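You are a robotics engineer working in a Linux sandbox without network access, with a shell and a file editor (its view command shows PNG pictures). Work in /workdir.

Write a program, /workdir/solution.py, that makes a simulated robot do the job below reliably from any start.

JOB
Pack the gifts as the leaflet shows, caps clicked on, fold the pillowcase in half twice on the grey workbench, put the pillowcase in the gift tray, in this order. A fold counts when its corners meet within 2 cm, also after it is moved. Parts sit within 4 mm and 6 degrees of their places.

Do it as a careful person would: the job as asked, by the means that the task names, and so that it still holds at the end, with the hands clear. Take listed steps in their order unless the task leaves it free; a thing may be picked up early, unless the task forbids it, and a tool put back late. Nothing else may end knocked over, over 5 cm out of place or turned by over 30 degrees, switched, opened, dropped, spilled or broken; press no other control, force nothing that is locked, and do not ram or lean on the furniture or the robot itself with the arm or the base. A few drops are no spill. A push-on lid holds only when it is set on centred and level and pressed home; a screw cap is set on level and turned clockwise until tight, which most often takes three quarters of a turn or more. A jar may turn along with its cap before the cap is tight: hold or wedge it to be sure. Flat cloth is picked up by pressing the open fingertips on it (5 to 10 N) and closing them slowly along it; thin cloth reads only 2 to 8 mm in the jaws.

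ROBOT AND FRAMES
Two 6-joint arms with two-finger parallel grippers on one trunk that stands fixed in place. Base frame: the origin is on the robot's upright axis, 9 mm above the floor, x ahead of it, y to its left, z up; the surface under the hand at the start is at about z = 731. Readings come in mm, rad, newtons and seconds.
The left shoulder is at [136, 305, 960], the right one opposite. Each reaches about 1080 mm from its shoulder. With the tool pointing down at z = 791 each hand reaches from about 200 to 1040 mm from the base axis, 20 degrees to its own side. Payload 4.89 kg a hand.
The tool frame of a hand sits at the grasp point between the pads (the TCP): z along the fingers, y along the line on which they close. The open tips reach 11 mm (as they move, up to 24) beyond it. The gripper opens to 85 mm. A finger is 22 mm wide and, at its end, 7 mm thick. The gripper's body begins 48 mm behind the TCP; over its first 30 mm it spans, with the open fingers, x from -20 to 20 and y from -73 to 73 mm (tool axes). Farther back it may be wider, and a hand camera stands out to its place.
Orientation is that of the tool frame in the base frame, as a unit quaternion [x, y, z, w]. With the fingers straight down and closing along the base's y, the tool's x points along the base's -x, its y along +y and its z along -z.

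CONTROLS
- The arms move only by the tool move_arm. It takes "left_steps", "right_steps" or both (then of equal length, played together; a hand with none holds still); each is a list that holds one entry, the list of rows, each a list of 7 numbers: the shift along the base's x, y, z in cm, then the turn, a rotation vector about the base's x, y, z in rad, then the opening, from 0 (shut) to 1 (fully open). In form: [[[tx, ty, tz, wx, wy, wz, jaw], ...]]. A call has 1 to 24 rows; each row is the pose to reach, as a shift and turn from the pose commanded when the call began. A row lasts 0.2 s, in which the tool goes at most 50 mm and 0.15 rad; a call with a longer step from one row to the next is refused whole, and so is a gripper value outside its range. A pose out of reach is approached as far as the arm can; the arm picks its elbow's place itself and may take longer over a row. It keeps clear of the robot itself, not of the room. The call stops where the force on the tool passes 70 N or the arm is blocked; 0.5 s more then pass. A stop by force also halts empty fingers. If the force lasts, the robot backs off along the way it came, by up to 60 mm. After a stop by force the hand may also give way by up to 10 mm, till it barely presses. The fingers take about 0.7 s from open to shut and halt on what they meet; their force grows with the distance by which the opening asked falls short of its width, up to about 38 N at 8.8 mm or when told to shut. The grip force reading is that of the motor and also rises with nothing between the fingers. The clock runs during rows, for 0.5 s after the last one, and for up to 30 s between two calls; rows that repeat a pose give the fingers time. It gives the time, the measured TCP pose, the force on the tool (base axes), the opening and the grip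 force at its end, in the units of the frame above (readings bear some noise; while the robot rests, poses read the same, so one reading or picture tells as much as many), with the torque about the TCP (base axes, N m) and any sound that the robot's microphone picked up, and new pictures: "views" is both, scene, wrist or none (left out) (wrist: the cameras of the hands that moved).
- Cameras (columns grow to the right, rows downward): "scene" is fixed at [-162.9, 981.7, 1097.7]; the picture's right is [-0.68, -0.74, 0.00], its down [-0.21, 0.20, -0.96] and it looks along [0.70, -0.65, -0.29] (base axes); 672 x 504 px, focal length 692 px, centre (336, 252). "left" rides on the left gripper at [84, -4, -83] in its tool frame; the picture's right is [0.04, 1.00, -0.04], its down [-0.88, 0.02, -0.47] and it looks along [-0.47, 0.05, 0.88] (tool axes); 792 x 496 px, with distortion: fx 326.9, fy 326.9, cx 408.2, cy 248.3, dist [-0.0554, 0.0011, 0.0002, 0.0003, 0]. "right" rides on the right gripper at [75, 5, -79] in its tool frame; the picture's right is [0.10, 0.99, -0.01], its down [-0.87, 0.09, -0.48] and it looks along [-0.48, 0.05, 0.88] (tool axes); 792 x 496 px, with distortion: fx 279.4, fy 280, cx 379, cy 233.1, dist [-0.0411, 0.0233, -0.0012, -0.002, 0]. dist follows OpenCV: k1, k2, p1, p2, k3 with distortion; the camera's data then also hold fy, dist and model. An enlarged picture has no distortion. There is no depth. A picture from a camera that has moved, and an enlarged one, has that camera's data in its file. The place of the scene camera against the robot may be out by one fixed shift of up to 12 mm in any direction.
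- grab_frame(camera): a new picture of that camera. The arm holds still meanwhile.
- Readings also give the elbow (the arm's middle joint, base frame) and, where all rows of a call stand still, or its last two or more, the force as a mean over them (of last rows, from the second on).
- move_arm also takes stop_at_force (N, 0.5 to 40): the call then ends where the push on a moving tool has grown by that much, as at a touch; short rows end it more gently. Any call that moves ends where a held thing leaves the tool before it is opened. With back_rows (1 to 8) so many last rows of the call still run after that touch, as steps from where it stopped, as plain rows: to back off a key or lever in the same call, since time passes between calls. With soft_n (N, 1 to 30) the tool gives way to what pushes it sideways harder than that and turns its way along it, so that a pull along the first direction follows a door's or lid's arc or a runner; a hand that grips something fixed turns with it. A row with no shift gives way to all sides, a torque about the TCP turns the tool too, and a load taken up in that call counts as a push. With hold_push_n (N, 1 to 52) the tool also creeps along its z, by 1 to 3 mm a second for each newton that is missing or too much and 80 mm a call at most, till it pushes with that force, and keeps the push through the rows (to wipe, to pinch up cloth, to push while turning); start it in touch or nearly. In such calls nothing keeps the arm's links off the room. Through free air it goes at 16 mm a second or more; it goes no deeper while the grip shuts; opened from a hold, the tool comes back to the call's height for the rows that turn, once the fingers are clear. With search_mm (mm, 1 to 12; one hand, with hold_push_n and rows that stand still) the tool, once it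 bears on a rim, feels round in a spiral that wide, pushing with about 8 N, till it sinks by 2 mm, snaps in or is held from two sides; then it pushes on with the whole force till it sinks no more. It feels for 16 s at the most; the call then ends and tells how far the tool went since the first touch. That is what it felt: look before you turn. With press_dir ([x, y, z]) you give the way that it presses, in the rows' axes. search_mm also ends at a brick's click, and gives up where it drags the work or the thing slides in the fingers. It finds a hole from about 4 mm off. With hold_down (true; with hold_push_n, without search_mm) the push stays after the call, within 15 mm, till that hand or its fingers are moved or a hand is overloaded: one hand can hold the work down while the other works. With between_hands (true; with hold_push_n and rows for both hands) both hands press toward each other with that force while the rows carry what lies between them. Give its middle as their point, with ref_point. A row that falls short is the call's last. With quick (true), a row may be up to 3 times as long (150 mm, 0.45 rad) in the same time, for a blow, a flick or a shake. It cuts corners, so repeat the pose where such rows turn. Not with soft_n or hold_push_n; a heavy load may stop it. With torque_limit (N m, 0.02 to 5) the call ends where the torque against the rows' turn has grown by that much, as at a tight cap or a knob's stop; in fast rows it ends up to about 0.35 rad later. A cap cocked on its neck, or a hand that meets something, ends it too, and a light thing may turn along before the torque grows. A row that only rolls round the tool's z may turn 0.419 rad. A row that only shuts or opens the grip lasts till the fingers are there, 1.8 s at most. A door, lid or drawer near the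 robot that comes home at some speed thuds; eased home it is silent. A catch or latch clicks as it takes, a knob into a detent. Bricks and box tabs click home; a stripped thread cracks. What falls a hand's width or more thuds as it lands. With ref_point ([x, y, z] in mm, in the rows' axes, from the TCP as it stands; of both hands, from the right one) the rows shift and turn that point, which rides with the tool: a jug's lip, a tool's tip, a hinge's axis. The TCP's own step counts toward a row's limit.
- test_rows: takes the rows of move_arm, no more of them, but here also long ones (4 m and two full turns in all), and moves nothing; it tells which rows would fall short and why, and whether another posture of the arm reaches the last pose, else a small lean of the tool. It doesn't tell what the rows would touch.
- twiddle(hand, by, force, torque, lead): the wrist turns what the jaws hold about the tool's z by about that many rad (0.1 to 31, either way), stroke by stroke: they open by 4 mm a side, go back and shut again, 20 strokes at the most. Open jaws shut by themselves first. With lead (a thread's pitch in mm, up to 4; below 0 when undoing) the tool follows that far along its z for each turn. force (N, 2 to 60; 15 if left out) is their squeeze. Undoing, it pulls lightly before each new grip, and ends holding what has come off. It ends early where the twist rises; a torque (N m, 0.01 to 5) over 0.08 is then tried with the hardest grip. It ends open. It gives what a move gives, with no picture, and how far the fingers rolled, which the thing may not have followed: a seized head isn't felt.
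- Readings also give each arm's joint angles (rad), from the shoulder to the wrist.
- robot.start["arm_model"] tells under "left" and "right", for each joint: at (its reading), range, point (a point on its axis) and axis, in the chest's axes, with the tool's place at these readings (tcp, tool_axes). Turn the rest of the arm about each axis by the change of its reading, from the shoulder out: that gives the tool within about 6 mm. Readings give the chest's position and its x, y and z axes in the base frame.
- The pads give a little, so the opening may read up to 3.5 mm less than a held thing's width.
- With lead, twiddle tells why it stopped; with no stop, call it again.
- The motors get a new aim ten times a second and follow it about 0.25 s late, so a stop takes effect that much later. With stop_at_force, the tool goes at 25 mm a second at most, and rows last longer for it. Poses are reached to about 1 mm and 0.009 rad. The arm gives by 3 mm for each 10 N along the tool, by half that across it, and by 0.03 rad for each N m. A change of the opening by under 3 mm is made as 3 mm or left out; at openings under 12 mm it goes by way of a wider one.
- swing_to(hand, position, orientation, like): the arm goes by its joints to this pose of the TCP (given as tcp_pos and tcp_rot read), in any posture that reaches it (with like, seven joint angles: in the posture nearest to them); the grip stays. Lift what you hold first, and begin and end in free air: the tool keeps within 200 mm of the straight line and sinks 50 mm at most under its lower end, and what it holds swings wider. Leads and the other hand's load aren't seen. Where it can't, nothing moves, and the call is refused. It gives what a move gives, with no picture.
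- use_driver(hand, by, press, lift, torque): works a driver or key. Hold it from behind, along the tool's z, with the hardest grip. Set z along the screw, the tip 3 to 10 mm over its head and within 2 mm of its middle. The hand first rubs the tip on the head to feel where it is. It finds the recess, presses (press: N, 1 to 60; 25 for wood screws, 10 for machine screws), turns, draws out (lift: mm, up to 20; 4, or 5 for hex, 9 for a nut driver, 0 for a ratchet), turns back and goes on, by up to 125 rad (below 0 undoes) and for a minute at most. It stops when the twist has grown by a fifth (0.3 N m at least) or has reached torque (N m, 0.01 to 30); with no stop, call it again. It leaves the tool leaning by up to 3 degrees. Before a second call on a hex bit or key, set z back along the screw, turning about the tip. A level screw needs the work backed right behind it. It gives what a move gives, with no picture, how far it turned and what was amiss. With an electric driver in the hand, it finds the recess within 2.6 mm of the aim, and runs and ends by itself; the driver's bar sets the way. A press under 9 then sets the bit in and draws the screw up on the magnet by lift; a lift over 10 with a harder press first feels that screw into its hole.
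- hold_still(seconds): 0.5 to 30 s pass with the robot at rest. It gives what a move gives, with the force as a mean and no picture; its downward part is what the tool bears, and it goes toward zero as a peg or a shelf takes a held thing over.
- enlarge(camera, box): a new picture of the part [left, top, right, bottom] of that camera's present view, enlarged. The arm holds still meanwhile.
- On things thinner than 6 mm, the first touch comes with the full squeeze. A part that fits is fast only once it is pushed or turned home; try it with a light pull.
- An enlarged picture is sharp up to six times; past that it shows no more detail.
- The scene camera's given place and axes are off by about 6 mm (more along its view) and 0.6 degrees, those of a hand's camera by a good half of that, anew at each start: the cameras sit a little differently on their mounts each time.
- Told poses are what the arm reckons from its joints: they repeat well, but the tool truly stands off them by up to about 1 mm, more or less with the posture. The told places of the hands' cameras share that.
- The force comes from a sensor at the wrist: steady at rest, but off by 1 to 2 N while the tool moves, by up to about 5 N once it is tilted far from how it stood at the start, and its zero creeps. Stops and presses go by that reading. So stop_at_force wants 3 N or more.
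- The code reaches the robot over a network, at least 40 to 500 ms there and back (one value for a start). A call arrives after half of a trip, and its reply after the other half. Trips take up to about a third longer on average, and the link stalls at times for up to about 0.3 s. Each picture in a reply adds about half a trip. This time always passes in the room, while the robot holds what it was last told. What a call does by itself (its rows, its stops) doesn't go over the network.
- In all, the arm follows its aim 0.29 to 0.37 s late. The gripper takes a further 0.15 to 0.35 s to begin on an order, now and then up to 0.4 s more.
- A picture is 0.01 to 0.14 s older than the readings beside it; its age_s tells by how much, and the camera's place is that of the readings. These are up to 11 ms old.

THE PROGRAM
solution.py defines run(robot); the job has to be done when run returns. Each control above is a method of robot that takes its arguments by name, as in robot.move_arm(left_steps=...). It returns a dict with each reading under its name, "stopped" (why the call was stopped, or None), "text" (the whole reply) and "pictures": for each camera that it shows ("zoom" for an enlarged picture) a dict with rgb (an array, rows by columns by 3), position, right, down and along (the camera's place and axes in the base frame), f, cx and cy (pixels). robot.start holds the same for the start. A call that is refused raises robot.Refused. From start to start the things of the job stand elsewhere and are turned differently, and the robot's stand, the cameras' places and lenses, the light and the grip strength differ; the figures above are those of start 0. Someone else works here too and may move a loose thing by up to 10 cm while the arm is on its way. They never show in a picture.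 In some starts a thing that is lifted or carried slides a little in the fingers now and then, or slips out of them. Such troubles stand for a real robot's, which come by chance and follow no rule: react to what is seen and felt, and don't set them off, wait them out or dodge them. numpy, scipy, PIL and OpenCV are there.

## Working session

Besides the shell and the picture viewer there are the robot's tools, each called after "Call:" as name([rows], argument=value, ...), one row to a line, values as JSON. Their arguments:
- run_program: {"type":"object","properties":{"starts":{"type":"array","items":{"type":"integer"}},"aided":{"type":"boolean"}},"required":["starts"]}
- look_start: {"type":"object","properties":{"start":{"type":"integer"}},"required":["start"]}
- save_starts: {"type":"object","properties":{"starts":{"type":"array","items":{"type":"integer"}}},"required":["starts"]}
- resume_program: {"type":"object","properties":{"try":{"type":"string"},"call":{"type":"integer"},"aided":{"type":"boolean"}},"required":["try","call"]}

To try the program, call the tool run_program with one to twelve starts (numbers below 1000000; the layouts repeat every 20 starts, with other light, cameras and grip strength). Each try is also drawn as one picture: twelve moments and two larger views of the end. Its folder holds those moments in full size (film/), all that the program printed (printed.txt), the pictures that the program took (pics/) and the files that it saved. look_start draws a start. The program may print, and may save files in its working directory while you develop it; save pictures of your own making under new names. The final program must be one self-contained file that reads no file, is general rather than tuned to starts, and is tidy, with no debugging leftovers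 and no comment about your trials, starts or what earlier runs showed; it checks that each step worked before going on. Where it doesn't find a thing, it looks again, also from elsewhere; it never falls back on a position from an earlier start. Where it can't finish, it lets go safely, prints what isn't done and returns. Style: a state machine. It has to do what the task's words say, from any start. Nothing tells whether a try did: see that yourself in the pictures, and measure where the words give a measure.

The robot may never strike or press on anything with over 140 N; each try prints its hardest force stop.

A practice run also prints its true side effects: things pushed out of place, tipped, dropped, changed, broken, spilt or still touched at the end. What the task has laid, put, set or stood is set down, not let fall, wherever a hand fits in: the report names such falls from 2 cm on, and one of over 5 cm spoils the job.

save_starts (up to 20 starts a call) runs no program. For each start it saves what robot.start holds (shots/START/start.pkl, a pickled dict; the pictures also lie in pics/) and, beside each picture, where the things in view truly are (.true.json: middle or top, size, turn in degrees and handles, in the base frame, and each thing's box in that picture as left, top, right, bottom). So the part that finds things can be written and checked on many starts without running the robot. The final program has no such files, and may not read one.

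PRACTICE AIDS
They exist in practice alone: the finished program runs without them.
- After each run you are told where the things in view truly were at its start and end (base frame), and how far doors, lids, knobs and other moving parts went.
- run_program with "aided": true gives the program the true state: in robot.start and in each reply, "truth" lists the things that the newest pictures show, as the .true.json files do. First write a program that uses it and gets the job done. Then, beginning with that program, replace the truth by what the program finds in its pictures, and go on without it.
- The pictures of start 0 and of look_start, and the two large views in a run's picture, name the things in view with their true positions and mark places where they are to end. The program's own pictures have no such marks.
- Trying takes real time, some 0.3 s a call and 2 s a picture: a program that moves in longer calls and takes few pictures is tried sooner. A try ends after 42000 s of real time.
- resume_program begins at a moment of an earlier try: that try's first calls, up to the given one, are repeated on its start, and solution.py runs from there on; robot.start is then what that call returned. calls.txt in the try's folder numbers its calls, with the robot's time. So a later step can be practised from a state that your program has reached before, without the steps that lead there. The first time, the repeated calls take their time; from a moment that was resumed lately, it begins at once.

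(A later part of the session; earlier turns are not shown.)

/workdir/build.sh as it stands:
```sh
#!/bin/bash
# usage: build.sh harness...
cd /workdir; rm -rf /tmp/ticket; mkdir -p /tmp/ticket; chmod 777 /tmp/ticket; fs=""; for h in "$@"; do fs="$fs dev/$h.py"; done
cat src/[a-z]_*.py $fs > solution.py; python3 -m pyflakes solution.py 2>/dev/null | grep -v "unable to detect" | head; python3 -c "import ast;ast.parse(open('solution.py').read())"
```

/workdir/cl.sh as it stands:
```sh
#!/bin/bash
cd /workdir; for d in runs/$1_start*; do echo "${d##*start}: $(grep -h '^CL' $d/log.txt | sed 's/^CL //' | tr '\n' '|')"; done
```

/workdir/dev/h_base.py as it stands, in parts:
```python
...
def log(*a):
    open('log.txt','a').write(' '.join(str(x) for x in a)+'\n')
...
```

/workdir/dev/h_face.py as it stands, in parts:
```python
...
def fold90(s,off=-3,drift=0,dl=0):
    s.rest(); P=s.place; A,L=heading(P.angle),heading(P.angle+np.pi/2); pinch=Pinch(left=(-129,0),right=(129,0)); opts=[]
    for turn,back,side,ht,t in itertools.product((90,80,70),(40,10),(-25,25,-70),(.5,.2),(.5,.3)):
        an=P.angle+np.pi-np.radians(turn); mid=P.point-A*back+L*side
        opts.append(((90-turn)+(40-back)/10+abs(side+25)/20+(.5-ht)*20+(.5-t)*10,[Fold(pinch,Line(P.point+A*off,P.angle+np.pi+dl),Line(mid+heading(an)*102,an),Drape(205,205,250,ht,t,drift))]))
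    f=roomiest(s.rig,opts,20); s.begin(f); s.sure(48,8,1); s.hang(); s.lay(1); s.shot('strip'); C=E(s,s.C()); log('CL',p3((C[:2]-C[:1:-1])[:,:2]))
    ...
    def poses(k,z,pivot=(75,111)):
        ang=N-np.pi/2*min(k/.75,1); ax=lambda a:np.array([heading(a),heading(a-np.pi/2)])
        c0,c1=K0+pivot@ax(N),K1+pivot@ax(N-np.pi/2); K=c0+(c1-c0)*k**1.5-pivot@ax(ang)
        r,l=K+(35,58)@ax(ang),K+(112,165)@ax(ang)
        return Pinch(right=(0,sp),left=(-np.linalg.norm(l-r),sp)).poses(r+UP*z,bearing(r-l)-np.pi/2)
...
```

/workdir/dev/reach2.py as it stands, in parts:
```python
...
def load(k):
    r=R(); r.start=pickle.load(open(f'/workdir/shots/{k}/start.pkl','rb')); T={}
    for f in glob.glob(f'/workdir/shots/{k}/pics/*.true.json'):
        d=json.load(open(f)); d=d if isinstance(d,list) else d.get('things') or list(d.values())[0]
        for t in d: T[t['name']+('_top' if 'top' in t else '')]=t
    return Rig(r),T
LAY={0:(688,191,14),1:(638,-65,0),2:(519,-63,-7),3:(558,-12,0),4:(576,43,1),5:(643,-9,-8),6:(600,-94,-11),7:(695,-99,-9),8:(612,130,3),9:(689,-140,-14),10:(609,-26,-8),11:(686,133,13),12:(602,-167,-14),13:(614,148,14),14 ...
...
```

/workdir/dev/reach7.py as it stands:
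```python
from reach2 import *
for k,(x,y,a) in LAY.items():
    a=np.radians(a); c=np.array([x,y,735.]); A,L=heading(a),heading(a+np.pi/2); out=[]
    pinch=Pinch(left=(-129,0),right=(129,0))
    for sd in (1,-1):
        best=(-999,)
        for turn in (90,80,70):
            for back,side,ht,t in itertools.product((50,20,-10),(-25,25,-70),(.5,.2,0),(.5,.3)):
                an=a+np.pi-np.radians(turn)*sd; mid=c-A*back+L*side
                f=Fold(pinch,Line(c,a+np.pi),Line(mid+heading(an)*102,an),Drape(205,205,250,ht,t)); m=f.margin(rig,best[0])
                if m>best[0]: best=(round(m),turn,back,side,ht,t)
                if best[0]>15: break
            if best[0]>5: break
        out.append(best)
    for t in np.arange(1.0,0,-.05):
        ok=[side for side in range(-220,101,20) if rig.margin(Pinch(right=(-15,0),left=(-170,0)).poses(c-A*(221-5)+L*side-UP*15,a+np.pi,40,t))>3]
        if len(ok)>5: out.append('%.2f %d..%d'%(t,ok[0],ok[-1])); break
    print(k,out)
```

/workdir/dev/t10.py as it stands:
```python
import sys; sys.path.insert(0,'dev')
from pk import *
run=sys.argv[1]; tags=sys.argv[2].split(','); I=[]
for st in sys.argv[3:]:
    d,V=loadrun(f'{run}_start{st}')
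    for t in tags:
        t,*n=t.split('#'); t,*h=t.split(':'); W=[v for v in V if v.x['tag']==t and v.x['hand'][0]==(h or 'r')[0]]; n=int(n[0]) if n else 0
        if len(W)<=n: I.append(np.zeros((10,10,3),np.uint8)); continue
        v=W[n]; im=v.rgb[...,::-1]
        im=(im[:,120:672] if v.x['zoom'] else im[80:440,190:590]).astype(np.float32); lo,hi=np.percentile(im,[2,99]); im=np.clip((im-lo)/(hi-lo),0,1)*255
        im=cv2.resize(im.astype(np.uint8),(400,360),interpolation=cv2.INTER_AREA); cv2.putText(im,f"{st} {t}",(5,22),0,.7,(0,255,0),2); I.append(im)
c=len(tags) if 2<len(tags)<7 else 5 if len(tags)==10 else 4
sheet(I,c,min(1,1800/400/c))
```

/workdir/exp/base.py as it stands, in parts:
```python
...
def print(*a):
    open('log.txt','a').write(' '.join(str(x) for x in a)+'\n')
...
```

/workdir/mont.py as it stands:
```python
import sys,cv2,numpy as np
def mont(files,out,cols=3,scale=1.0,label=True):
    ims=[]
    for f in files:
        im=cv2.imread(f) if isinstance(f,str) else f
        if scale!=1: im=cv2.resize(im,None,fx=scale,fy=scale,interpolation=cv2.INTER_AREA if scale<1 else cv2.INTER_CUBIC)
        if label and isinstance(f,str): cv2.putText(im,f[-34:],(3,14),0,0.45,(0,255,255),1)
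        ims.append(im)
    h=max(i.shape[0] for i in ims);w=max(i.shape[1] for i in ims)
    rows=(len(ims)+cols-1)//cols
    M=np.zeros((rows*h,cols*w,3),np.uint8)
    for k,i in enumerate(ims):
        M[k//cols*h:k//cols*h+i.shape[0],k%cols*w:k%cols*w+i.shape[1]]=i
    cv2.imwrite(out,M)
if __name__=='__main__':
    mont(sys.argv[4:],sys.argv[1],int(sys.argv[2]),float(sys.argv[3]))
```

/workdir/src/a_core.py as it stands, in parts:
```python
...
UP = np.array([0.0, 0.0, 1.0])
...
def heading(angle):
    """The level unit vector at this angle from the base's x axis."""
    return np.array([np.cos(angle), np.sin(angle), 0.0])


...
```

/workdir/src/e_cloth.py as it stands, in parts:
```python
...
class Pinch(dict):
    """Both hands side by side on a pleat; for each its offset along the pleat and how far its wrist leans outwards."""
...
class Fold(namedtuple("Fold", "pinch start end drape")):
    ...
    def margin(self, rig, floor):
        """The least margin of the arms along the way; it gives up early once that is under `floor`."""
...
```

Call:
run_program(starts=[1,3,0,17], aided=true)

```text
start 1: the program ran to its end; ended at 111 s after 68 calls; force stops 0; side effects: none; picture: runs/051_start1/film.png
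truly, at the start (base frame, mm): pillow mist bottle middle [639.0, 324.0, 788.0], turned 152.0 degrees; sleep balm jar middle [489.0, 311.0, 761.0], turned -63.0 degrees; lavender oil bottle middle [625.0, 209.0, 777.0], turned -41.0 degrees; white spray cap middle [753.0, 229.0, 753.0], turned 15.0 degrees; balm lid middle [709.0, 295.0, 747.0], turned -1.0 degrees; pillowcase middle [638.0, -65.0, 732.0], its own corners [[434.0, 94.0, 732.0], [431.0, -208.0, 732.0], [833.0, -218.0, 733.0], [837.0, 84.0, 732.0]], 100% lying open; grey workbench top [812.0, -96.0, 731.0], turned -90.0 degrees; gift tray top [579.0, -430.0, 735.0], turned -90.0 degrees; small gift board middle [622.0, 269.0, 735.0], turned -110.0 degrees; gift tray middle [616.0, -430.0, 750.0], turned -90.0 degrees; gift set leaflet middle [1009.0, -68.0, 858.0], turned -85.0 degrees
truly, at the end (base frame, mm): pillow mist bottle middle [639.0, 324.0, 788.0], turned 152.0 degrees; sleep balm jar middle [489.0, 311.0, 761.0], turned -63.0 degrees; lavender oil bottle middle [625.0, 209.0, 777.0], turned -41.0 degrees; white spray cap middle [753.0, 229.0, 753.0], turned 15.0 degrees; balm lid middle [709.0, 295.0, 747.0], turned -1.0 degrees; pillowcase middle [568.0, -422.0, 741.0], its own corners [[500.0, -513.0, 736.0], [483.0, -486.0, 740.0], [486.0, -504.0, 737.0], [484.0, -501.0, 736.0]], 26% lying open; grey workbench top [812.0, -96.0, 731.0], turned -90.0 degrees; gift tray top [579.0, -430.0, 735.0], turned -90.0 degrees; gift tray middle [616.0, -430.0, 750.0], turned -90.0 degrees

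start 3: the program ran to its end; ended at 134 s after 68 calls; force stops 0; side effects: none; picture: runs/051_start3/film.png
truly, at the start (base frame, mm): pillow mist bottle middle [657.0, 317.0, 798.0], turned -26.0 degrees; sleep balm jar middle [437.0, 303.0, 767.0], turned 163.0 degrees; lavender oil bottle middle [507.0, 359.0, 786.0], turned -45.0 degrees; white spray cap middle [639.0, 359.0, 758.0], turned -110.0 degrees; balm lid middle [490.0, 230.0, 752.0], turned 162.0 degrees; pillowcase middle [558.0, -12.0, 737.0], its own corners [[353.0, 146.0, 737.0], [351.0, -156.0, 737.0], [754.0, -163.0, 738.0], [756.0, 138.0, 737.0]], 100% lying open; grey workbench top [732.0, -41.0, 736.0], turned -90.0 degrees; gift tray top [497.0, -377.0, 740.0], turned -90.0 degrees; small gift board middle [562.0, 317.0, 740.0], turned -63.0 degrees; gift tray middle [539.0, -377.0, 757.0], turned -90.0 degrees
truly, at the end (base frame, mm): pillow mist bottle middle [657.0, 317.0, 798.0], turned -26.0 degrees; sleep balm jar middle [437.0, 303.0, 767.0], turned 163.0 degrees; lavender oil bottle middle [507.0, 359.0, 786.0], turned -45.0 degrees; white spray cap middle [639.0, 359.0, 758.0], turned -110.0 degrees; balm lid middle [490.0, 230.0, 752.0], turned 162.0 degrees; pillowcase middle [480.0, -374.0, 744.0], its own corners [[385.0, -451.0, 741.0], [386.0, -434.0, 747.0], [387.0, -451.0, 743.0], [386.0, -441.0, 743.0]], 26% lying open; grey workbench top [732.0, -41.0, 736.0], turned -90.0 degrees; gift tray top [497.0, -377.0, 740.0], turned -90.0 degrees; gift tray middle [539.0, -377.0, 757.0], turned -90.0 degrees

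start 0: the program ran to its end; ended at 115 s after 68 calls; force stops 0; side effects: none; picture: runs/051_start0/film.png
truly, at the start (base frame, mm): pillow mist bottle middle [692.0, 629.0, 791.0], turned -49.0 degrees; sleep balm jar middle [500.0, 507.0, 761.0], turned 4.0 degrees; lavender oil bottle middle [606.0, 560.0, 779.0], turned 139.0 degrees; white spray cap middle [718.0, 522.0, 753.0], turned -111.0 degrees; balm lid middle [599.0, 443.0, 747.0], turned 126.0 degrees; pillowcase middle [688.0, 191.0, 731.0], its own corners [[452.0, 298.0, 732.0], [520.0, 4.0, 732.0], [914.0, 90.0, 733.0], [846.0, 383.0, 732.0]], 100% lying open; grey workbench top [865.0, 203.0, 731.0], turned -76.0 degrees; gift tray top [715.0, -178.0, 735.0], turned -76.0 degrees; small gift board middle [616.0, 522.0, 735.0], turned -65.0 degrees
truly, at the end (base frame, mm): pillow mist bottle middle [692.0, 629.0, 791.0], turned -49.0 degrees; sleep balm jar middle [500.0, 507.0, 761.0], turned 4.0 degrees; lavender oil bottle middle [606.0, 560.0, 779.0], turned 139.0 degrees; white spray cap middle [718.0, 522.0, 753.0], turned -111.0 degrees; balm lid middle [599.0, 443.0, 747.0], turned 126.0 degrees; pillowcase middle [693.0, -177.0, 739.0], its own corners [[641.0, -287.0, 746.0], [634.0, -257.0, 752.0], [637.0, -276.0, 756.0], [635.0, -276.0, 754.0]], 25% lying open; grey workbench top [865.0, 203.0, 731.0], turned -76.0 degrees; gift tray top [715.0, -178.0, 735.0], turned -76.0 degrees; gift tray middle [753.0, -168.0, 751.0], turned -76.0 degrees

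start 17: the program ran to its end; ended at 110 s after 68 calls; force stops 0; side effects: none; picture: runs/051_start17/film.png
truly, at the start (base frame, mm): pillow mist bottle middle [664.0, 523.0, 754.0], turned 122.0 degrees; sleep balm jar middle [415.0, 399.0, 766.0], turned 150.0 degrees; lavender oil bottle middle [636.0, 381.0, 776.0], turned 119.0 degrees; white spray cap middle [501.0, 461.0, 758.0], turned 21.0 degrees; balm lid middle [451.0, 310.0, 751.0], turned -104.0 degrees; pillowcase middle [603.0, 79.0, 735.0], its own corners [[378.0, 207.0, 736.0], [419.0, -92.0, 736.0], [818.0, -43.0, 737.0], [778.0, 256.0, 736.0]], 100% lying open; grey workbench top [780.0, 75.0, 735.0], turned -82.0 degrees; gift tray top [594.0, -291.0, 739.0], turned -82.0 degrees; small gift board middle [494.0, 405.0, 739.0], turned -60.0 degrees; gift tray middle [635.0, -285.0, 755.0], turned -82.0 degrees; gift set leaflet middle [1017.0, -106.0, 862.0], turned -73.0 degrees
truly, at the end (base frame, mm): sleep balm jar middle [415.0, 399.0, 766.0], turned 150.0 degrees; balm lid middle [451.0, 310.0, 751.0], turned -104.0 degrees; pillowcase middle [580.0, -286.0, 745.0], its own corners [[500.0, -378.0, 740.0], [500.0, -369.0, 746.0], [504.0, -383.0, 740.0], [504.0, -373.0, 741.0]], 27% lying open; grey workbench top [780.0, 75.0, 735.0], turned -82.0 degrees; gift tray top [594.0, -291.0, 739.0], turned -82.0 degrees; gift tray middle [635.0, -285.0, 755.0], turned -82.0 degrees
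```

```bash
cd /workdir && ./cl.sh 051
```

```text
0: dr -40|-9,-5 -11,-3|d29 19,-3,-8 29,0,-13|-277,6,1 20,-4,-9 30,-1,-13 -266,11,2|j3/3 6,21 6,34|mv-9,-1|f2 37,3,32 28,2,41 15,9,1 G50 z42|pr 29,1,5 10,4,2 13,8,1 G30|@ 24,8,-1|tu 4,-31,5 5,-12,1 9,-14,-1 G31|j5/4 36,13 4,23 24,24 22,27|j4/3 37,11 4,23 24,24 22,26 0.5 0.2|tray 0,-31,6 1,-12,10 3,-12,8 G31|x1.00 z26|
1: dr 40|-8,-1 -8,-1|d29 22,-1,-7 31,-1,-8|-276,6,1 22,-1,-7 31,-1,-9 -267,8,3|j3/2 9,22 10,33|mv-5,0|f2 23,7,7 9,7,3 11,6,1 G25 z36|pr 24,6,6 9,7,2 12,6,1 G25|@ 24,2,-2|tu 8,-25,4 6,-10,0 5,-12,-1 G27|j4/4 28,13 1,30 18,28 16,25|j4/4 28,12 1,29 17,28 15,25 0.8 0.1|tray 17,-27,4 14,-9,1 16,-12,0 G32|x0.94 z29|
17: dr 20|-7,0 -7,-2|d29 24,-2,-2 31,0,-1|-277,2,1 25,-2,-3 31,1,-1 -269,3,2|j3/3 12,24 12,35|mv-8,0|f2 11,2,7 -2,3,1 8,2,1 G14 z38|pr 11,2,6 -2,3,1 8,2,1 G14|@ 25,2,0|tu 4,-13,8 4,1,2 2,-8,1 G16|j6/5 19,17 6,27 20,25 9,23|j4/4 18,16 7,27 21,25 10,22 0.5 0.2|tray -1,-9,6 -3,6,0 -5,-4,1 G16|x1.03 z32|
3: dr 0|-7,-2 -10,-2|d29 21,-2,-8 29,1,-11|-276,2,1 21,-2,-8 29,1,-12 -267,5,3|j3/3 11,21 10,33|mv-2,0|f2 17,5,6 3,5,1 12,5,2 G19 z39|pr 18,5,6 3,5,1 12,5,1 G20|@ 25,0,-5|tu 7,-18,6 5,-2,-1 5,-12,0 G20|j5/5 24,15 2,29 19,29 10,26|j4/4 24,16 2,30 19,28 10,26 0.5 0.1|tray -1,-17,6 -2,0,2 -1,-10,2 G18|x1.06 z27|
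```

```bash
cd /workdir && python3 dev/t10.py 051 strip,f0,f1,f2,f2:l 0 1 3 17
```

```text
(no output)
```

View /workdir/v/a.jpg

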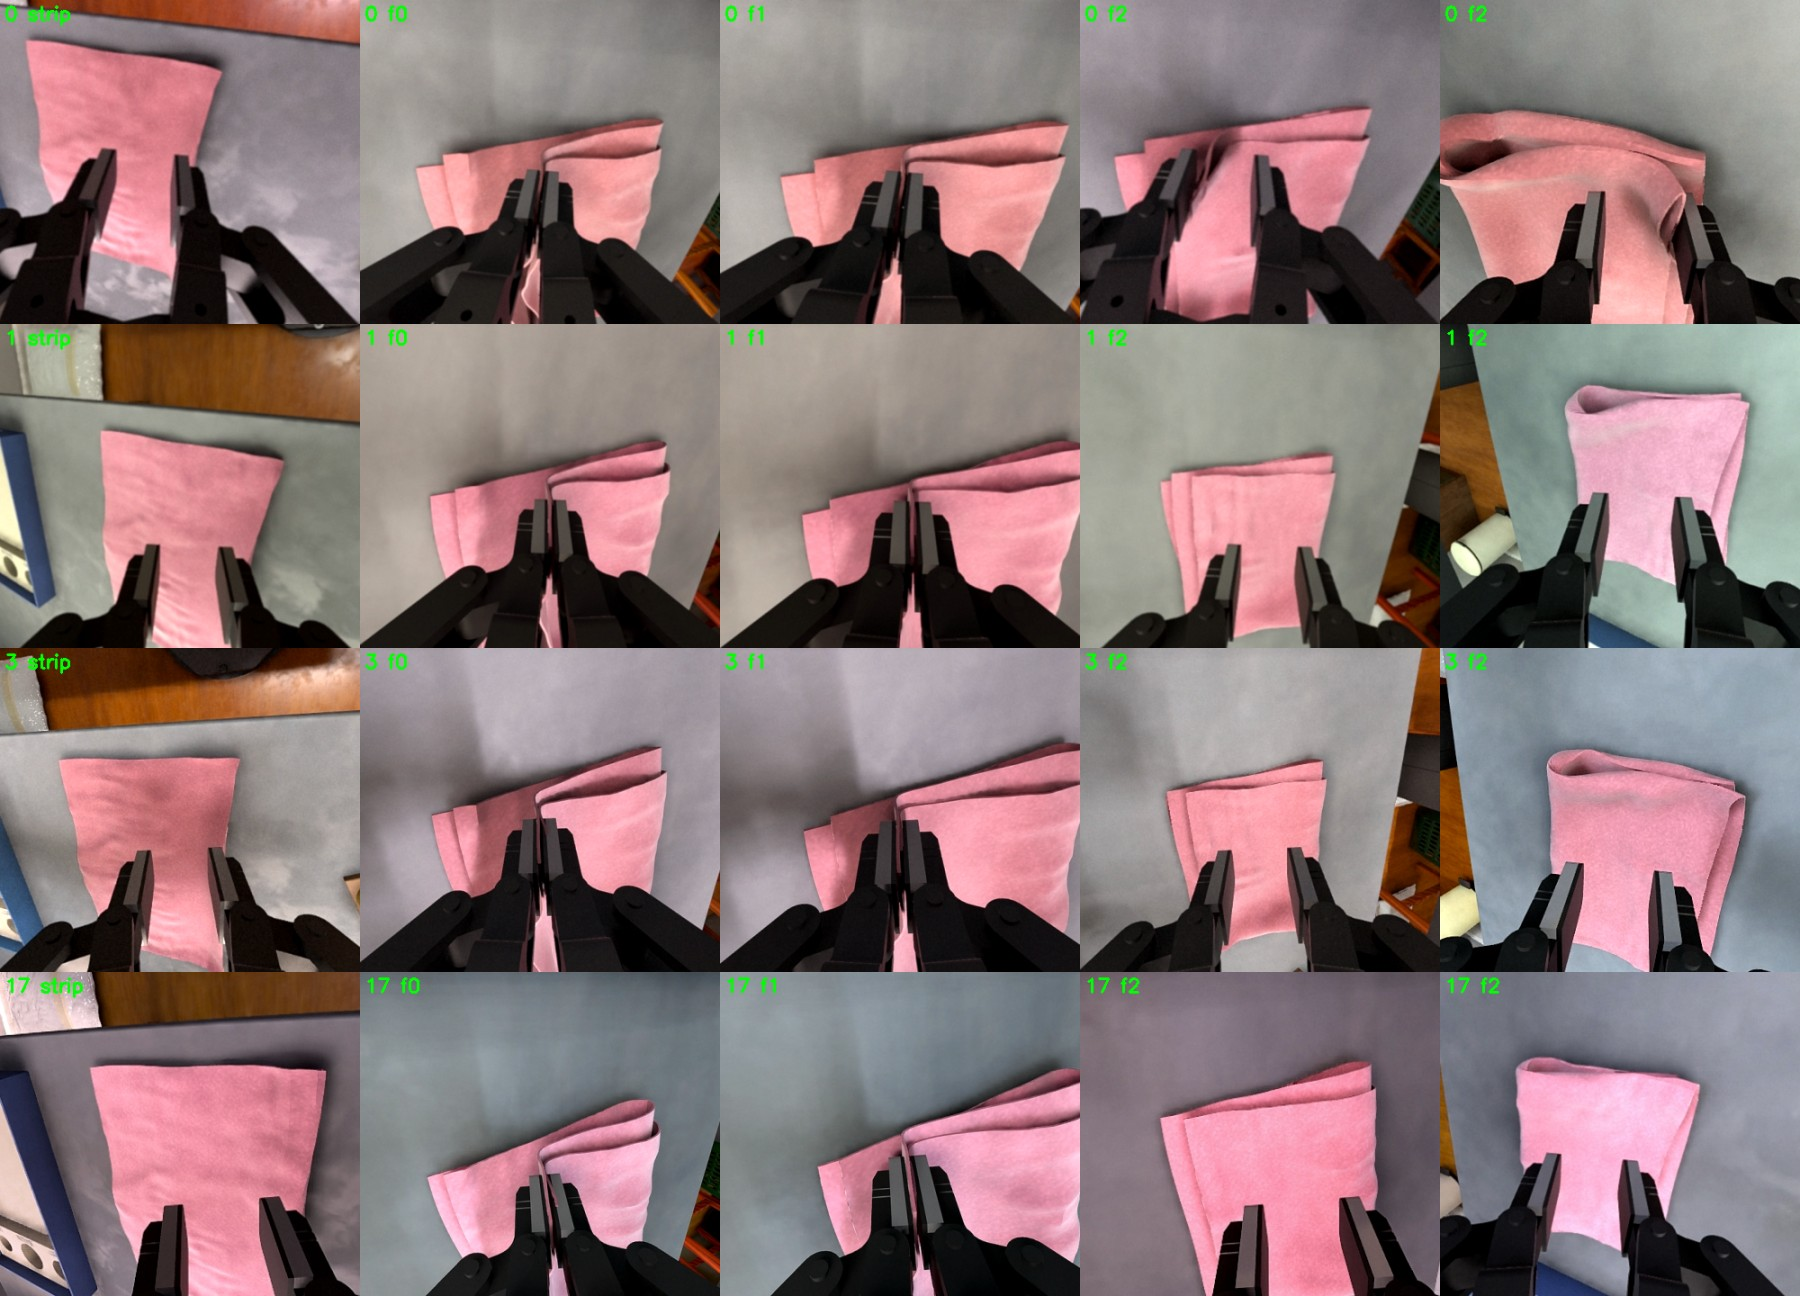

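```bash
cd /workdir && cat > dev/x6.py <<'EOF'
def trial(s):
    dl=(-.015,-.03,-.045)[s.i%3]; off=(-3,-1)[s.i//3%2]; log('CL',dl,off); fold90(s,dl=dl,off=off)
EOF
./build.sh h_base h_fast h_face x6
```

```text
(no output)
```

Call:
run_program(starts=[1,3,0,17,5,8], aided=true)

```text
start 1: the program ran to its end; ended at 34 s after 11 calls; force stops 0; side effects: none; picture: runs/052_start1/film.png
truly, at the start (base frame, mm): pillow mist bottle middle [639.0, 324.0, 788.0], turned 152.0 degrees; sleep balm jar middle [489.0, 311.0, 761.0], turned -63.0 degrees; lavender oil bottle middle [625.0, 209.0, 777.0], turned -41.0 degrees; white spray cap middle [753.0, 229.0, 753.0], turned 15.0 degrees; balm lid middle [709.0, 295.0, 747.0], turned -1.0 degrees; pillowcase middle [638.0, -65.0, 732.0], its own corners [[434.0, 94.0, 732.0], [431.0, -208.0, 732.0], [833.0, -218.0, 733.0], [837.0, 84.0, 732.0]], 100% lying open; grey workbench top [812.0, -96.0, 731.0], turned -90.0 degrees; gift tray top [579.0, -430.0, 735.0], turned -90.0 degrees; small gift board middle [622.0, 269.0, 735.0], turned -110.0 degrees; gift tray middle [616.0, -430.0, 750.0], turned -90.0 degrees; gift set leaflet middle [1009.0, -68.0, 858.0], turned -85.0 degrees
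truly, at the end (base frame, mm): pillow mist bottle middle [639.0, 324.0, 788.0], turned 152.0 degrees; sleep balm jar middle [489.0, 311.0, 761.0], turned -63.0 degrees; lavender oil bottle middle [625.0, 209.0, 777.0], turned -41.0 degrees; white spray cap middle [753.0, 229.0, 753.0], turned 15.0 degrees; balm lid middle [709.0, 295.0, 747.0], turned -1.0 degrees; pillowcase middle [592.0, -69.0, 733.0], its own corners [[748.0, -168.0, 732.0], [446.0, -161.0, 732.0], [439.0, -162.0, 734.0], [740.0, -167.0, 734.0]], 53% lying open; grey workbench top [812.0, -96.0, 731.0], turned -90.0 degrees; gift tray top [579.0, -430.0, 735.0], turned -90.0 degrees; gift set leaflet middle [1009.0, -68.0, 858.0], turned -85.0 degrees; small gift board middle [622.0, 269.0, 735.0], turned -110.0 degrees

start 3: the program ran to its end; ended at 37 s after 11 calls; force stops 0; side effects: none; picture: runs/052_start3/film.png
truly, at the start (base frame, mm): pillow mist bottle middle [657.0, 317.0, 798.0], turned -26.0 degrees; sleep balm jar middle [437.0, 303.0, 767.0], turned 163.0 degrees; lavender oil bottle middle [507.0, 359.0, 786.0], turned -45.0 degrees; white spray cap middle [639.0, 359.0, 758.0], turned -110.0 degrees; balm lid middle [490.0, 230.0, 752.0], turned 162.0 degrees; pillowcase middle [558.0, -12.0, 737.0], its own corners [[353.0, 146.0, 737.0], [351.0, -156.0, 737.0], [754.0, -163.0, 738.0], [756.0, 138.0, 737.0]], 100% lying open; grey workbench top [732.0, -41.0, 736.0], turned -90.0 degrees; gift tray top [497.0, -377.0, 740.0], turned -90.0 degrees; small gift board middle [562.0, 317.0, 740.0], turned -63.0 degrees; gift tray middle [539.0, -377.0, 757.0], turned -90.0 degrees
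truly, at the end (base frame, mm): pillow mist bottle middle [657.0, 317.0, 798.0], turned -26.0 degrees; sleep balm jar middle [437.0, 303.0, 767.0], turned 163.0 degrees; lavender oil bottle middle [507.0, 359.0, 786.0], turned -45.0 degrees; white spray cap middle [639.0, 359.0, 758.0], turned -110.0 degrees; balm lid middle [490.0, 230.0, 752.0], turned 162.0 degrees; pillowcase middle [511.0, -16.0, 738.0], its own corners [[656.0, -111.0, 737.0], [356.0, -91.0, 738.0], [373.0, -129.0, 738.0], [674.0, -109.0, 738.0]], 55% lying open; grey workbench top [732.0, -41.0, 736.0], turned -90.0 degrees; gift tray top [497.0, -377.0, 740.0], turned -90.0 degrees; small gift board middle [562.0, 317.0, 740.0], turned -63.0 degrees; gift set leaflet middle [957.0, -128.0, 878.0], turned -99.0 degrees

start 0: the program ran to its end; ended at 35 s after 11 calls; force stops 0; side effects: none; picture: runs/052_start0/film.png
truly, at the start (base frame, mm): pillow mist bottle middle [692.0, 629.0, 791.0], turned -49.0 degrees; sleep balm jar middle [500.0, 507.0, 761.0], turned 4.0 degrees; lavender oil bottle middle [606.0, 560.0, 779.0], turned 139.0 degrees; white spray cap middle [718.0, 522.0, 753.0], turned -111.0 degrees; balm lid middle [599.0, 443.0, 747.0], turned 126.0 degrees; pillowcase middle [688.0, 191.0, 731.0], its own corners [[452.0, 298.0, 732.0], [520.0, 4.0, 732.0], [914.0, 90.0, 733.0], [846.0, 383.0, 732.0]], 100% lying open; grey workbench top [865.0, 203.0, 731.0], turned -76.0 degrees; gift tray top [715.0, -178.0, 735.0], turned -76.0 degrees; small gift board middle [616.0, 522.0, 735.0], turned -65.0 degrees
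truly, at the end (base frame, mm): pillow mist bottle middle [692.0, 629.0, 791.0], turned -49.0 degrees; sleep balm jar middle [500.0, 507.0, 761.0], turned 4.0 degrees; lavender oil bottle middle [606.0, 560.0, 779.0], turned 139.0 degrees; white spray cap middle [718.0, 522.0, 753.0], turned -111.0 degrees; balm lid middle [599.0, 443.0, 747.0], turned 126.0 degrees; pillowcase middle [652.0, 134.0, 733.0], its own corners [[816.0, 73.0, 732.0], [518.0, 27.0, 732.0], [541.0, -8.0, 732.0], [829.0, 79.0, 733.0]], 54% lying open; grey workbench top [865.0, 203.0, 731.0], turned -76.0 degrees; gift tray top [715.0, -178.0, 735.0], turned -76.0 degrees; small gift board middle [616.0, 522.0, 735.0], turned -65.0 degrees; gift set leaflet middle [1140.0, 86.0, 857.0], turned -66.0 degrees; gift tray middle [753.0, -169.0, 751.0], turned -76.0 degrees

start 17: the program ran to its end; ended at 34 s after 11 calls; force stops 0; side effects: none; picture: runs/052_start17/film.png
truly, at the start (base frame, mm): pillow mist bottle middle [664.0, 523.0, 754.0], turned 122.0 degrees; sleep balm jar middle [415.0, 399.0, 766.0], turned 150.0 degrees; lavender oil bottle middle [636.0, 381.0, 776.0], turned 119.0 degrees; white spray cap middle [501.0, 461.0, 758.0], turned 21.0 degrees; balm lid middle [451.0, 310.0, 751.0], turned -104.0 degrees; pillowcase middle [603.0, 79.0, 735.0], its own corners [[378.0, 207.0, 736.0], [419.0, -92.0, 736.0], [818.0, -43.0, 737.0], [778.0, 256.0, 736.0]], 100% lying open; grey workbench top [780.0, 75.0, 735.0], turned -82.0 degrees; gift tray top [594.0, -291.0, 739.0], turned -82.0 degrees; small gift board middle [494.0, 405.0, 739.0], turned -60.0 degrees; gift tray middle [635.0, -285.0, 755.0], turned -82.0 degrees; gift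 set leaflet middle [1017.0, -106.0, 862.0], turned -73.0 degrees
truly, at the end (base frame, mm): pillow mist bottle middle [664.0, 523.0, 754.0], turned 122.0 degrees; sleep balm jar middle [415.0, 399.0, 766.0], turned 150.0 degrees; lavender oil bottle middle [636.0, 381.0, 776.0], turned 119.0 degrees; white spray cap middle [501.0, 461.0, 758.0], turned 21.0 degrees; balm lid middle [451.0, 310.0, 751.0], turned -104.0 degrees; pillowcase middle [564.0, 26.0, 737.0], its own corners [[733.0, -49.0, 736.0], [433.0, -88.0, 736.0], [427.0, -90.0, 739.0], [726.0, -51.0, 738.0]], 54% lying open; grey workbench top [780.0, 75.0, 735.0], turned -82.0 degrees; gift tray top [594.0, -291.0, 739.0], turned -82.0 degrees; small gift board middle [494.0, 405.0, 739.0], turned -60.0 degrees; gift set leaflet middle [1017.0, -106.0, 862.0], turned -73.0 degrees; gift tray middle [635.0, -285.0, 755.0], turned -82.0 degrees

start 5: the program ran to its end; ended at 38 s after 11 calls; force stops 0; side effects: none; picture: runs/052_start5/film.png
truly, at the start (base frame, mm): pillow mist bottle middle [761.0, 227.0, 813.0], turned 27.0 degrees; sleep balm jar middle [575.0, 310.0, 781.0], turned -104.0 degrees; lavender oil bottle middle [538.0, 277.0, 800.0], turned -2.0 degrees; white spray cap middle [668.0, 425.0, 762.0], turned -10.0 degrees; balm lid middle [750.0, 346.0, 765.0], turned -46.0 degrees; pillowcase middle [643.0, -9.0, 749.0], its own corners [[462.0, 176.0, 749.0], [418.0, -122.0, 749.0], [815.0, -187.0, 751.0], [860.0, 111.0, 749.0]], 100% lying open; grey workbench top [811.0, -63.0, 748.0], turned -98.0 degrees; gift tray top [529.0, -362.0, 753.0], turned -98.0 degrees; small gift board middle [652.0, 311.0, 752.0], turned -101.0 degrees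; gift tray middle [572.0, -368.0, 770.0], turned -98.0 degrees
truly, at the end (base frame, mm): pillow mist bottle middle [761.0, 227.0, 813.0], turned 27.0 degrees; sleep balm jar middle [575.0, 310.0, 781.0], turned -104.0 degrees; lavender oil bottle middle [538.0, 277.0, 800.0], turned -2.0 degrees; white spray cap middle [668.0, 425.0, 762.0], turned -10.0 degrees; balm lid middle [750.0, 346.0, 765.0], turned -46.0 degrees; pillowcase middle [593.0, -6.0, 750.0], its own corners [[751.0, -98.0, 749.0], [450.0, -102.0, 749.0], [445.0, -107.0, 751.0], [746.0, -99.0, 751.0]], 53% lying open; grey workbench top [811.0, -63.0, 748.0], turned -98.0 degrees; gift tray top [529.0, -362.0, 753.0], turned -98.0 degrees; small gift board middle [652.0, 311.0, 752.0], turned -101.0 degrees; gift set leaflet middle [1018.0, -132.0, 874.0], turned -90.0 degrees

start 8: the program ran to its end; ended at 33 s after 11 calls; force stops 0; side effects: none; picture: runs/052_start8/film.png
truly, at the start (base frame, mm): pillow mist bottle middle [598.0, 461.0, 810.0], turned 132.0 degrees; sleep balm jar middle [416.0, 514.0, 777.0], turned -55.0 degrees; lavender oil bottle middle [451.0, 429.0, 798.0], turned -88.0 degrees; white spray cap middle [553.0, 418.0, 772.0], turned -125.0 degrees; balm lid middle [656.0, 378.0, 766.0], turned 75.0 degrees; pillowcase middle [612.0, 130.0, 750.0], its own corners [[399.0, 278.0, 750.0], [412.0, -23.0, 750.0], [815.0, -11.0, 752.0], [802.0, 290.0, 750.0]], 100% lying open; grey workbench top [787.0, 110.0, 750.0], turned -87.0 degrees; gift tray top [570.0, -237.0, 753.0], turned -87.0 degrees; small gift board middle [560.0, 448.0, 754.0], turned -95.0 degrees; gift tray middle [610.0, -235.0, 769.0], turned -87.0 degrees
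truly, at the end (base frame, mm): pillow mist bottle middle [598.0, 461.0, 810.0], turned 132.0 degrees; sleep balm jar middle [416.0, 514.0, 777.0], turned -55.0 degrees; lavender oil bottle middle [451.0, 429.0, 798.0], turned -88.0 degrees; white spray cap middle [553.0, 418.0, 772.0], turned -125.0 degrees; balm lid middle [656.0, 378.0, 766.0], turned 75.0 degrees; pillowcase middle [564.0, 80.0, 752.0], its own corners [[728.0, 19.0, 750.0], [430.0, -29.0, 751.0], [453.0, -61.0, 752.0], [742.0, 24.0, 752.0]], 55% lying open; grey workbench top [787.0, 110.0, 750.0], turned -87.0 degrees; gift tray top [570.0, -237.0, 753.0], turned -87.0 degrees; small gift board middle [560.0, 448.0, 754.0], turned -95.0 degrees
```

```bash
cd /workdir && ./cl.sh 052
```

```text
0: -0.03 -3|14,3 14,-40|
1: -0.015 -3|-8,1 -7,-1|
17: -0.015 -1|-7,-1 -6,-1|
3: -0.045 -3|18,2 17,-38|
5: -0.03 -1|-5,-2 -4,-6|
8: -0.045 -1|14,4 21,-33|
```

```bash
cd /workdir && cat dev/pk.py; cat > dev/t11.py <<'EOF'
import sys,pickle,glob; import numpy as np
from scipy.spatial.transform import Rotation
run=sys.argv[1]; tags=sys.argv[2].split(',')
for f in sorted(glob.glob(f'runs/{run}_start*/pack.pkl')):
    st=f.split('start')[1].split('/')[0]
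    if sys.argv[3:] and st not in sys.argv[3:]: continue
    D=pickle.load(open(f,'rb'))['D']; print('start',st); seen=set()
    for x in D:
        if x['tag'] not in tags or x['tag'] in seen: continue
        seen.add(x['tag'])
        b=x['truth']['grey workbench_top']; N=np.radians(b['yaw']-90); A=np.array([[np.cos(N),np.sin(N),0],[-np.sin(N),np.cos(N),0],[0,0,1]]); e=np.array(b['top'])+A[0]*b['size'][1]/2
        C=(np.array(x['truth']['pillowcase']['own_corners'])-e)@A.T; tip=(x['tcp']+Rotation.from_quat(x['rot']).apply([0,0,24])-e)@A.T
        print('  %-6s'%x['tag'],' '.join('%5d,%3d,%3d'%tuple(np.round(c)) for c in C),' tip %d,%d,%d'%tuple(np.round(tip)))
EOF
python3 dev/t11.py 050 g2,f0,f1,f2; python3 dev/t11.py 051 g2,f0,f1,f2
```

```text
import pickle,glob,numpy as np,cv2,sys
sys.path.insert(0,'/workdir')
from mont import mont
np.set_printoptions(precision=1, suppress=True, linewidth=170)
for _f in sorted(glob.glob('/workdir/src/[a-z]_*.py')): exec(compile(open(_f).read(),_f,'exec'))
KINDS={k.name:k for k in GIFTS+CAPS}
def loadrun(pat,sel=lambda x:True):
    d=pickle.load(open(sorted(glob.glob(f'/workdir/runs/{pat}/pack.pkl'))[-1],'rb')); cams={h:Camera() for h in HANDS}; V=[]
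    for h,(m,c) in d['cams'].items(): cams[h].mount,cams[h].cast=m,c
    for x in d['D']:
        if sel(x):
            p=dict(x['pic']); p['rgb']=cv2.imdecode(p['jpg'],1)
            v=View(p,Step(x['tcp'],Rotation.from_quat(x['rot']),x['jaw']),cams[x['hand']]); v.x=x; V.append(v)
    return d,V
def draw(v,pts,img=None,col=(0,255,0)):
    img=v.rgb[...,::-1].copy() if img is None else img
    for q in v.project(pts): cv2.circle(img,tuple((q*16).astype(int)),24,col,-1,cv2.LINE_AA,4)
    return img
def sheet(imgs,cols,scale,out='v/a.jpg'):
    h,w=max(i.shape[0] for i in imgs),max(i.shape[1] for i in imgs); rows=-(-len(imgs)//cols); S=np.zeros((rows*h,cols*w,3),np.uint8)
    for k,i in enumerate(imgs): S[k//cols*h:k//cols*h+i.shape[0],k%cols*w:k%cols*w+i.shape[1]]=i
    cv2.imwrite('/workdir/'+out,cv2.resize(S,None,fx=scale,fy=scale,interpolation=cv2.INTER_AREA),[1,90])
start 1
  g2      -274, 68,  1    16, 63, 23    23, 63, 32  -263, 70,  3  tip 2,-99,6
  f0      -274, 68,  1  -237, 69, 48  -241, 69, 56  -263, 70,  3  tip -229,-95,30
  f1      -275, 68,  1  -250, 69, 33  -254, 69, 41  -264, 70,  3  tip -242,59,12
  f2      -275, 68,  1  -266, 71,  7  -279, 72,  2  -264, 70,  3  tip -241,-94,110
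start 3
  g2      -276, 72,  1    15, 66, 20    21, 65, 29  -267, 73,  3  tip 1,-98,6
  f0      -276, 71,  1  -242, 72, 49  -246, 72, 56  -267, 73,  3  tip -235,-92,30
  f1      -276, 71,  1  -255, 72, 32  -260, 72, 40  -267, 73,  3  tip -248,61,14
  f2      -276, 72,  1  -271, 75,  7  -283, 75,  1  -267, 73,  3  tip -247,-92,109
start 0
  g2      -274,120,  1    16,102, 22    24,102, 33  -260,128,  2  tip 2,-57,7
  f0      -284,118,  1  -232,124, 50  -237,123, 61  -269,127,  1  tip -223,-36,27
  f1      -286,119,  1  -243,124, 40  -249,123, 50  -272,128,  2  tip -236,118,20
  f2      -286,119,  1  -249,122, 33  -257,121, 42  -271,128,  2  tip -245,-37,15
start 1
  g2      -275, 77,  1    16, 64, 23    23, 64, 32  -262, 81,  2  tip 2,-99,7
  f0      -280, 77,  1  -232, 79, 47  -237, 79, 56  -268, 81,  2  tip -224,-85,27
  f1      -288, 75,  1  -251, 79, 33  -256, 79, 42  -276, 80,  2  tip -243,69,12
  f2      -288, 74,  1  -265, 81,  8  -279, 81,  4  -277, 80,  2  tip -242,-85,109
start 17
  g2      -271,121,  1    18,111, 24    24,111, 33  -263,122,  3  tip 2,-55,5
  f0      -279,119,  1  -230,122, 54  -235,122, 61  -271,122,  3  tip -222,-44,31
  f1      -279,120,  1  -252,121, 34  -256,121, 41  -271,122,  4  tip -242,109,11
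  f2      -279,120,  1  -268,123,  8  -281,124,  2  -271,122,  2  tip -242,-45,110
start 3
  g2      -275, 74,  1    16, 65, 21    23, 64, 32  -263, 78,  2  tip 2,-99,6
  f0      -277, 74,  1  -234, 76, 51  -239, 75, 60  -265, 78,  2  tip -227,-89,30
  f1      -280, 74,  1  -249, 75, 32  -254, 75, 41  -268, 78,  2  tip -241,65,12
  f2      -280, 74,  1  -263, 79,  7  -277, 79,  2  -268, 79,  3  tip -239,-89,109
```

```bash
cd /workdir && grep -A6 "^CL mv" runs/051_start0/log.txt | cut -c1-400; sed -n 28,36p runs/051_start0/calls.txt | cut -c1-300
```

```text
CL mv-9,-1
  [29] t=64.8 real=184  l:[714.6, 203.6, 772.9] F[-0.8, -1.2, -0.1] T[0.13, -0.14, -0.04] o2.3 g37.2 r:[740.9, 50.6, 778.8] F[-0.2, -0.4, 0.3] T[0.05, -0.09, 0.01] o2.3 g38.4  {'right hand out of reach, approached as far as the arm can': 'row 1 (row 1: joint 3 at its end (1 is at the shoulder); short by 13.0 mm and 0.0 rad)'}
  [30] t=66.2 real=191 {'stop_at_force': 6} l:[714.9, 203.9, 767.7] F[-0.8, -1.2, 0.6] T[0.15, -0.18, -0.01] o2.3 g37.7 r:[743.2, 51.0, 772.9] F[0.1, -0.7, 0.5] T[0.1, -0.06, -0.02] o2.3 g37.7  {'right hand out of reach, approached as far as the arm can': 'row 3 (row 3: joint 3 at its end (1 is at the shoulder); short by 5.0 mm and 0.0 rad)'}
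  [32] t=68.1 real=200  l:[714.9, 203.9, 767.8] F[-0.3, -1.1, 0.6] T[0.14, -0.11, -0.05] o28.5 g0.0 r:[743.2, 51.0, 771.7] F[0.0, -0.7, 0.3] T[0.08, 0.0, -0.01] o27.7 g0.1  {'right hand out of reach, approached as far as the arm can': 'row 1 (row 1: joint 3 at its end (1 is at the shoulder); short by 10.0 mm and 0.017 rad)'}
CL f2 37,3,32 28,2,41 15,9,1 G50 z42
  [35] t=69.8 real=207  l:[714.7, 203.9, 831.4] F[-0.4, -0.8, -0.3] T[0.1, -0.07, -0.04] o28.5 g0.0 r:[741.8, 49.7, 801.0] F[0.5, -0.1, 0.1] T[0.01, 0.04, 0.0] o27.7 g0.0  {'right hand out of reach, approached as far as the arm can': 'row 2 (row 2: joint 3 at its end (1 is at the shoulder); short by 30.0 mm and 0.0 rad)'}
  [36] t=72.8 real=213  l:[613.9, 186.5, 764.9] F[0.5, -0.6, 0.3] T[0.05, 0.05, 0.02] o0.0 g30.8 r:[718.3, 97.9, 765.1] F[0.6, 0.2, 0.7] T[-0.05, 0.08, 0.02] o0.0 g30.5  
28 63.7 s enlarge
29 64.8 s move_arm
30 66.2 s move_arm
31 66.4 s enlarge
32 68.1 s move_arm
33 68.3 s grab_frame
34 68.5 s grab_frame
35 69.8 s move_arm
36 72.8 s move_arm
```

```bash
cd /workdir && cat > dev/reach9.py <<'EOF'
from reach2 import *
def rng(ok): return '%4d..%4d'%(ok[0],ok[-1]) if ok else '    --    '
P=Pinch(right=(77,0),left=(-77,0)); Q=Pinch(right=(62,0),left=(-62,0))
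print('v of the middle between the hands (right +): grip.7 grip.6 | te -.2 -.4 -.6 -.8| grip2')
for k,(x,y,a) in LAY.items():
    a=np.radians(a); c=np.array([x,y,735.]); A,L=heading(a),heading(a+np.pi/2); N=a+np.pi; out=[]
    W=lambda o,v,z=0:c-A*(221+o)-L*v+UP*z
    V=range(-60,131,10)
    for t in (.7,.6): out.append(rng([v for v in V if min(rig.margin(P.poses(W(o,v,z),N,70,t)) for o,z in ((7,-15),(7,35),(-20,-15)))>5]))
    out.append('|')
    for t in (-.2,-.4,-.6,-.8): out.append(rng([v for v in V if min(rig.margin(P.poses(W(o,v,z),N,0,t)) for o,z in ((-255,50),(-280,25)))>5]))
    out.append('|')
    for t in (.7,.6): out.append(rng([v for v in V if min(rig.margin(Q.poses(W(o,v,z),N,70,t)) for o,z in ((7,-15),(7,35),(-20,-15)))>5]))
    print('%2d'%k,*out)
EOF
cd dev && python3 reach9.py; python3 reach7.py
```

```text
v of the middle between the hands (right +): grip.7 grip.6 | te -.2 -.4 -.6 -.8| grip2
 0  -60.. 130  -60.. 130 |   80.. 130     --         --         --     |  -60.. 130  -60.. 130
 1  -60..  50  -60..  70 |  -60.. 130  -60.. 120  -60..  30     --     |  -60..  70  -60..  90
 2  -60.. -30  -60..  50 |  -60.. 130  -60.. 130  -60.. 130  -60.. 110 |  -60.. -10  -60..  60
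 3  -60..  60  -60..  70 |  -60.. 130  -60.. 130  -60.. 130  -60.. 130 |  -60..  80  -60..  90
 4  -40.. 120  -50.. 130 |  -60.. 130  -60.. 130  -60.. 130  -60.. 130 |  -60.. 130  -60.. 130
 5  -60.. 130  -60.. 130 |  -60.. 130  -60.. 130  -60..  40     --     |  -60.. 130  -60.. 130
 6  -60..  70  -60..  70 |  -60.. 130  -60.. 120  -60..   0     --     |  -60..  80  -60..  90
 7  -60.. 120  -60.. 130 |  -60..  70     --         --         --     |  -60.. 130  -60.. 130
 8   10.. 130    0.. 130 |  -60.. 130  -60.. 130   10.. 130  120.. 130 |  -10.. 130  -20.. 130
 9  -60.. 100  -60.. 110 |  -60..   0     --         --         --     |  -60.. 110  -60.. 130
10  -60.. 120  -60.. 120 |  -60.. 130  -60.. 130  -60..  90  -60.. -50 |  -60.. 130  -60.. 130
11  -60.. 130  -60.. 130 |  -30.. 130     --         --         --     |  -60.. 130  -60.. 130
12  -60..  20  -60..  30 |  -60.. 110  -60..  10     --         --     |  -60..  40  -60..  40
13  -40.. 130  -50.. 130 |  -60.. 130  -10.. 130     --         --     |  -60.. 130  -60.. 130
14  -60.. 130  -60.. 130 |   40.. 130     --         --         --     |  -60.. 130  -60.. 130
15  -30.. 130  -60.. 130 |  -60.. 130  -60.. 130  -60.. 130  -10..  20 |  -50.. 130  -60.. 130
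16  -50.. 130  -60.. 130 |  -60.. 130  -60.. 130  -60.. 110  -60.. -40 |  -60.. 130  -60.. 130
17  -60.. 130  -60.. 130 |  -60.. 130  -60.. 130  -40.. 130  110.. 130 |  -60.. 130  -60.. 130
18  -60..  80  -60..  80 |  -60.. 130  -60.. 130  -60.. 130  -60.. 130 |  -60..  90  -60.. 100
19  -50.. 120  -50.. 130 |  -60.. 130  -60.. 130  -60.. 130  -10.. 130 |  -60.. 130  -60.. 130
0 [(24, 90, 50, -70, 0.5, 0.3), (-100, 90, 50, -25, 0.5, 0.5), '0.80 -220..-120']
1 [(35, 90, 50, -25, 0.5, 0.5), (7, 90, 50, -70, 0.2, 0.5), '0.70 -160..100']
2 [(30, 90, 50, -25, 0.5, 0.3), (33, 90, 50, 25, 0.5, 0.3), '0.70 -140..0']
3 [(35, 90, 50, -25, 0.5, 0.3), (23, 90, 50, 25, 0.5, 0.3), '0.70 -160..0']
4 [(34, 90, 50, -70, 0.5, 0.3), (19, 90, 50, -25, 0.5, 0.3), '0.70 -220..-40']
5 [(6, 90, 50, -70, 0.5, 0.3), (36, 90, 50, -25, 0.5, 0.3), '0.70 -220..40']
6 [(31, 90, 50, -70, 0.5, 0.3), (34, 90, 50, 25, 0.5, 0.3), '0.70 -160..80']
7 [(23, 80, 50, 25, 0.5, 0.5), (21, 90, 50, 25, 0.5, 0.3), '0.85 -40..100']
8 [(13, 90, 50, 25, 0.2, 0.5), (28, 90, 50, -25, 0.5, 0.5), '0.70 -220..-100']
9 [(10, 70, 50, 25, 0.5, 0.5), (27, 90, 50, 25, 0.5, 0.3), '0.85 -20..100']
10 [(17, 90, 50, -70, 0.5, 0.3), (28, 90, 50, -25, 0.5, 0.3), '0.70 -220..20']
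11 [(26, 90, 50, -25, 0.5, 0.3), (16, 80, 50, -70, 0.5, 0.3), '0.80 -220..-120']
12 [(12, 90, 50, -25, 0.5, 0.3), (9, 90, 50, 25, 0.5, 0.3), '0.70 -120..100']
13 [(20, 90, 50, -25, 0.5, 0.3), (16, 90, 50, 25, 0.5, 0.3), '0.70 -220..-40']
14 [(18, 90, 50, -25, 0.5, 0.3), (12, 70, 50, -70, 0.5, 0.3), '0.80 -220..-100']
15 [(12, 90, 50, 25, 0, 0.5), (35, 90, 50, -25, 0.5, 0.5), '0.70 -220..-40']
16 [(27, 80, 50, -25, 0.5, 0.3), (25, 90, 50, -25, 0.5, 0.5), '0.70 -220..-20']
17 [(27, 90, 50, -25, 0.5, 0.3), (20, 90, 50, 25, 0.5, 0.3), '0.70 -220..-20']
18 [(29, 90, 50, -25, 0.5, 0.3), (32, 90, 50, 25, 0.5, 0.3), '0.75 -140..-40']
19 [(19, 90, 50, -25, 0.5, 0.3), (34, 90, 50, 25, 0.5, 0.3), '0.70 -220..-40']
```

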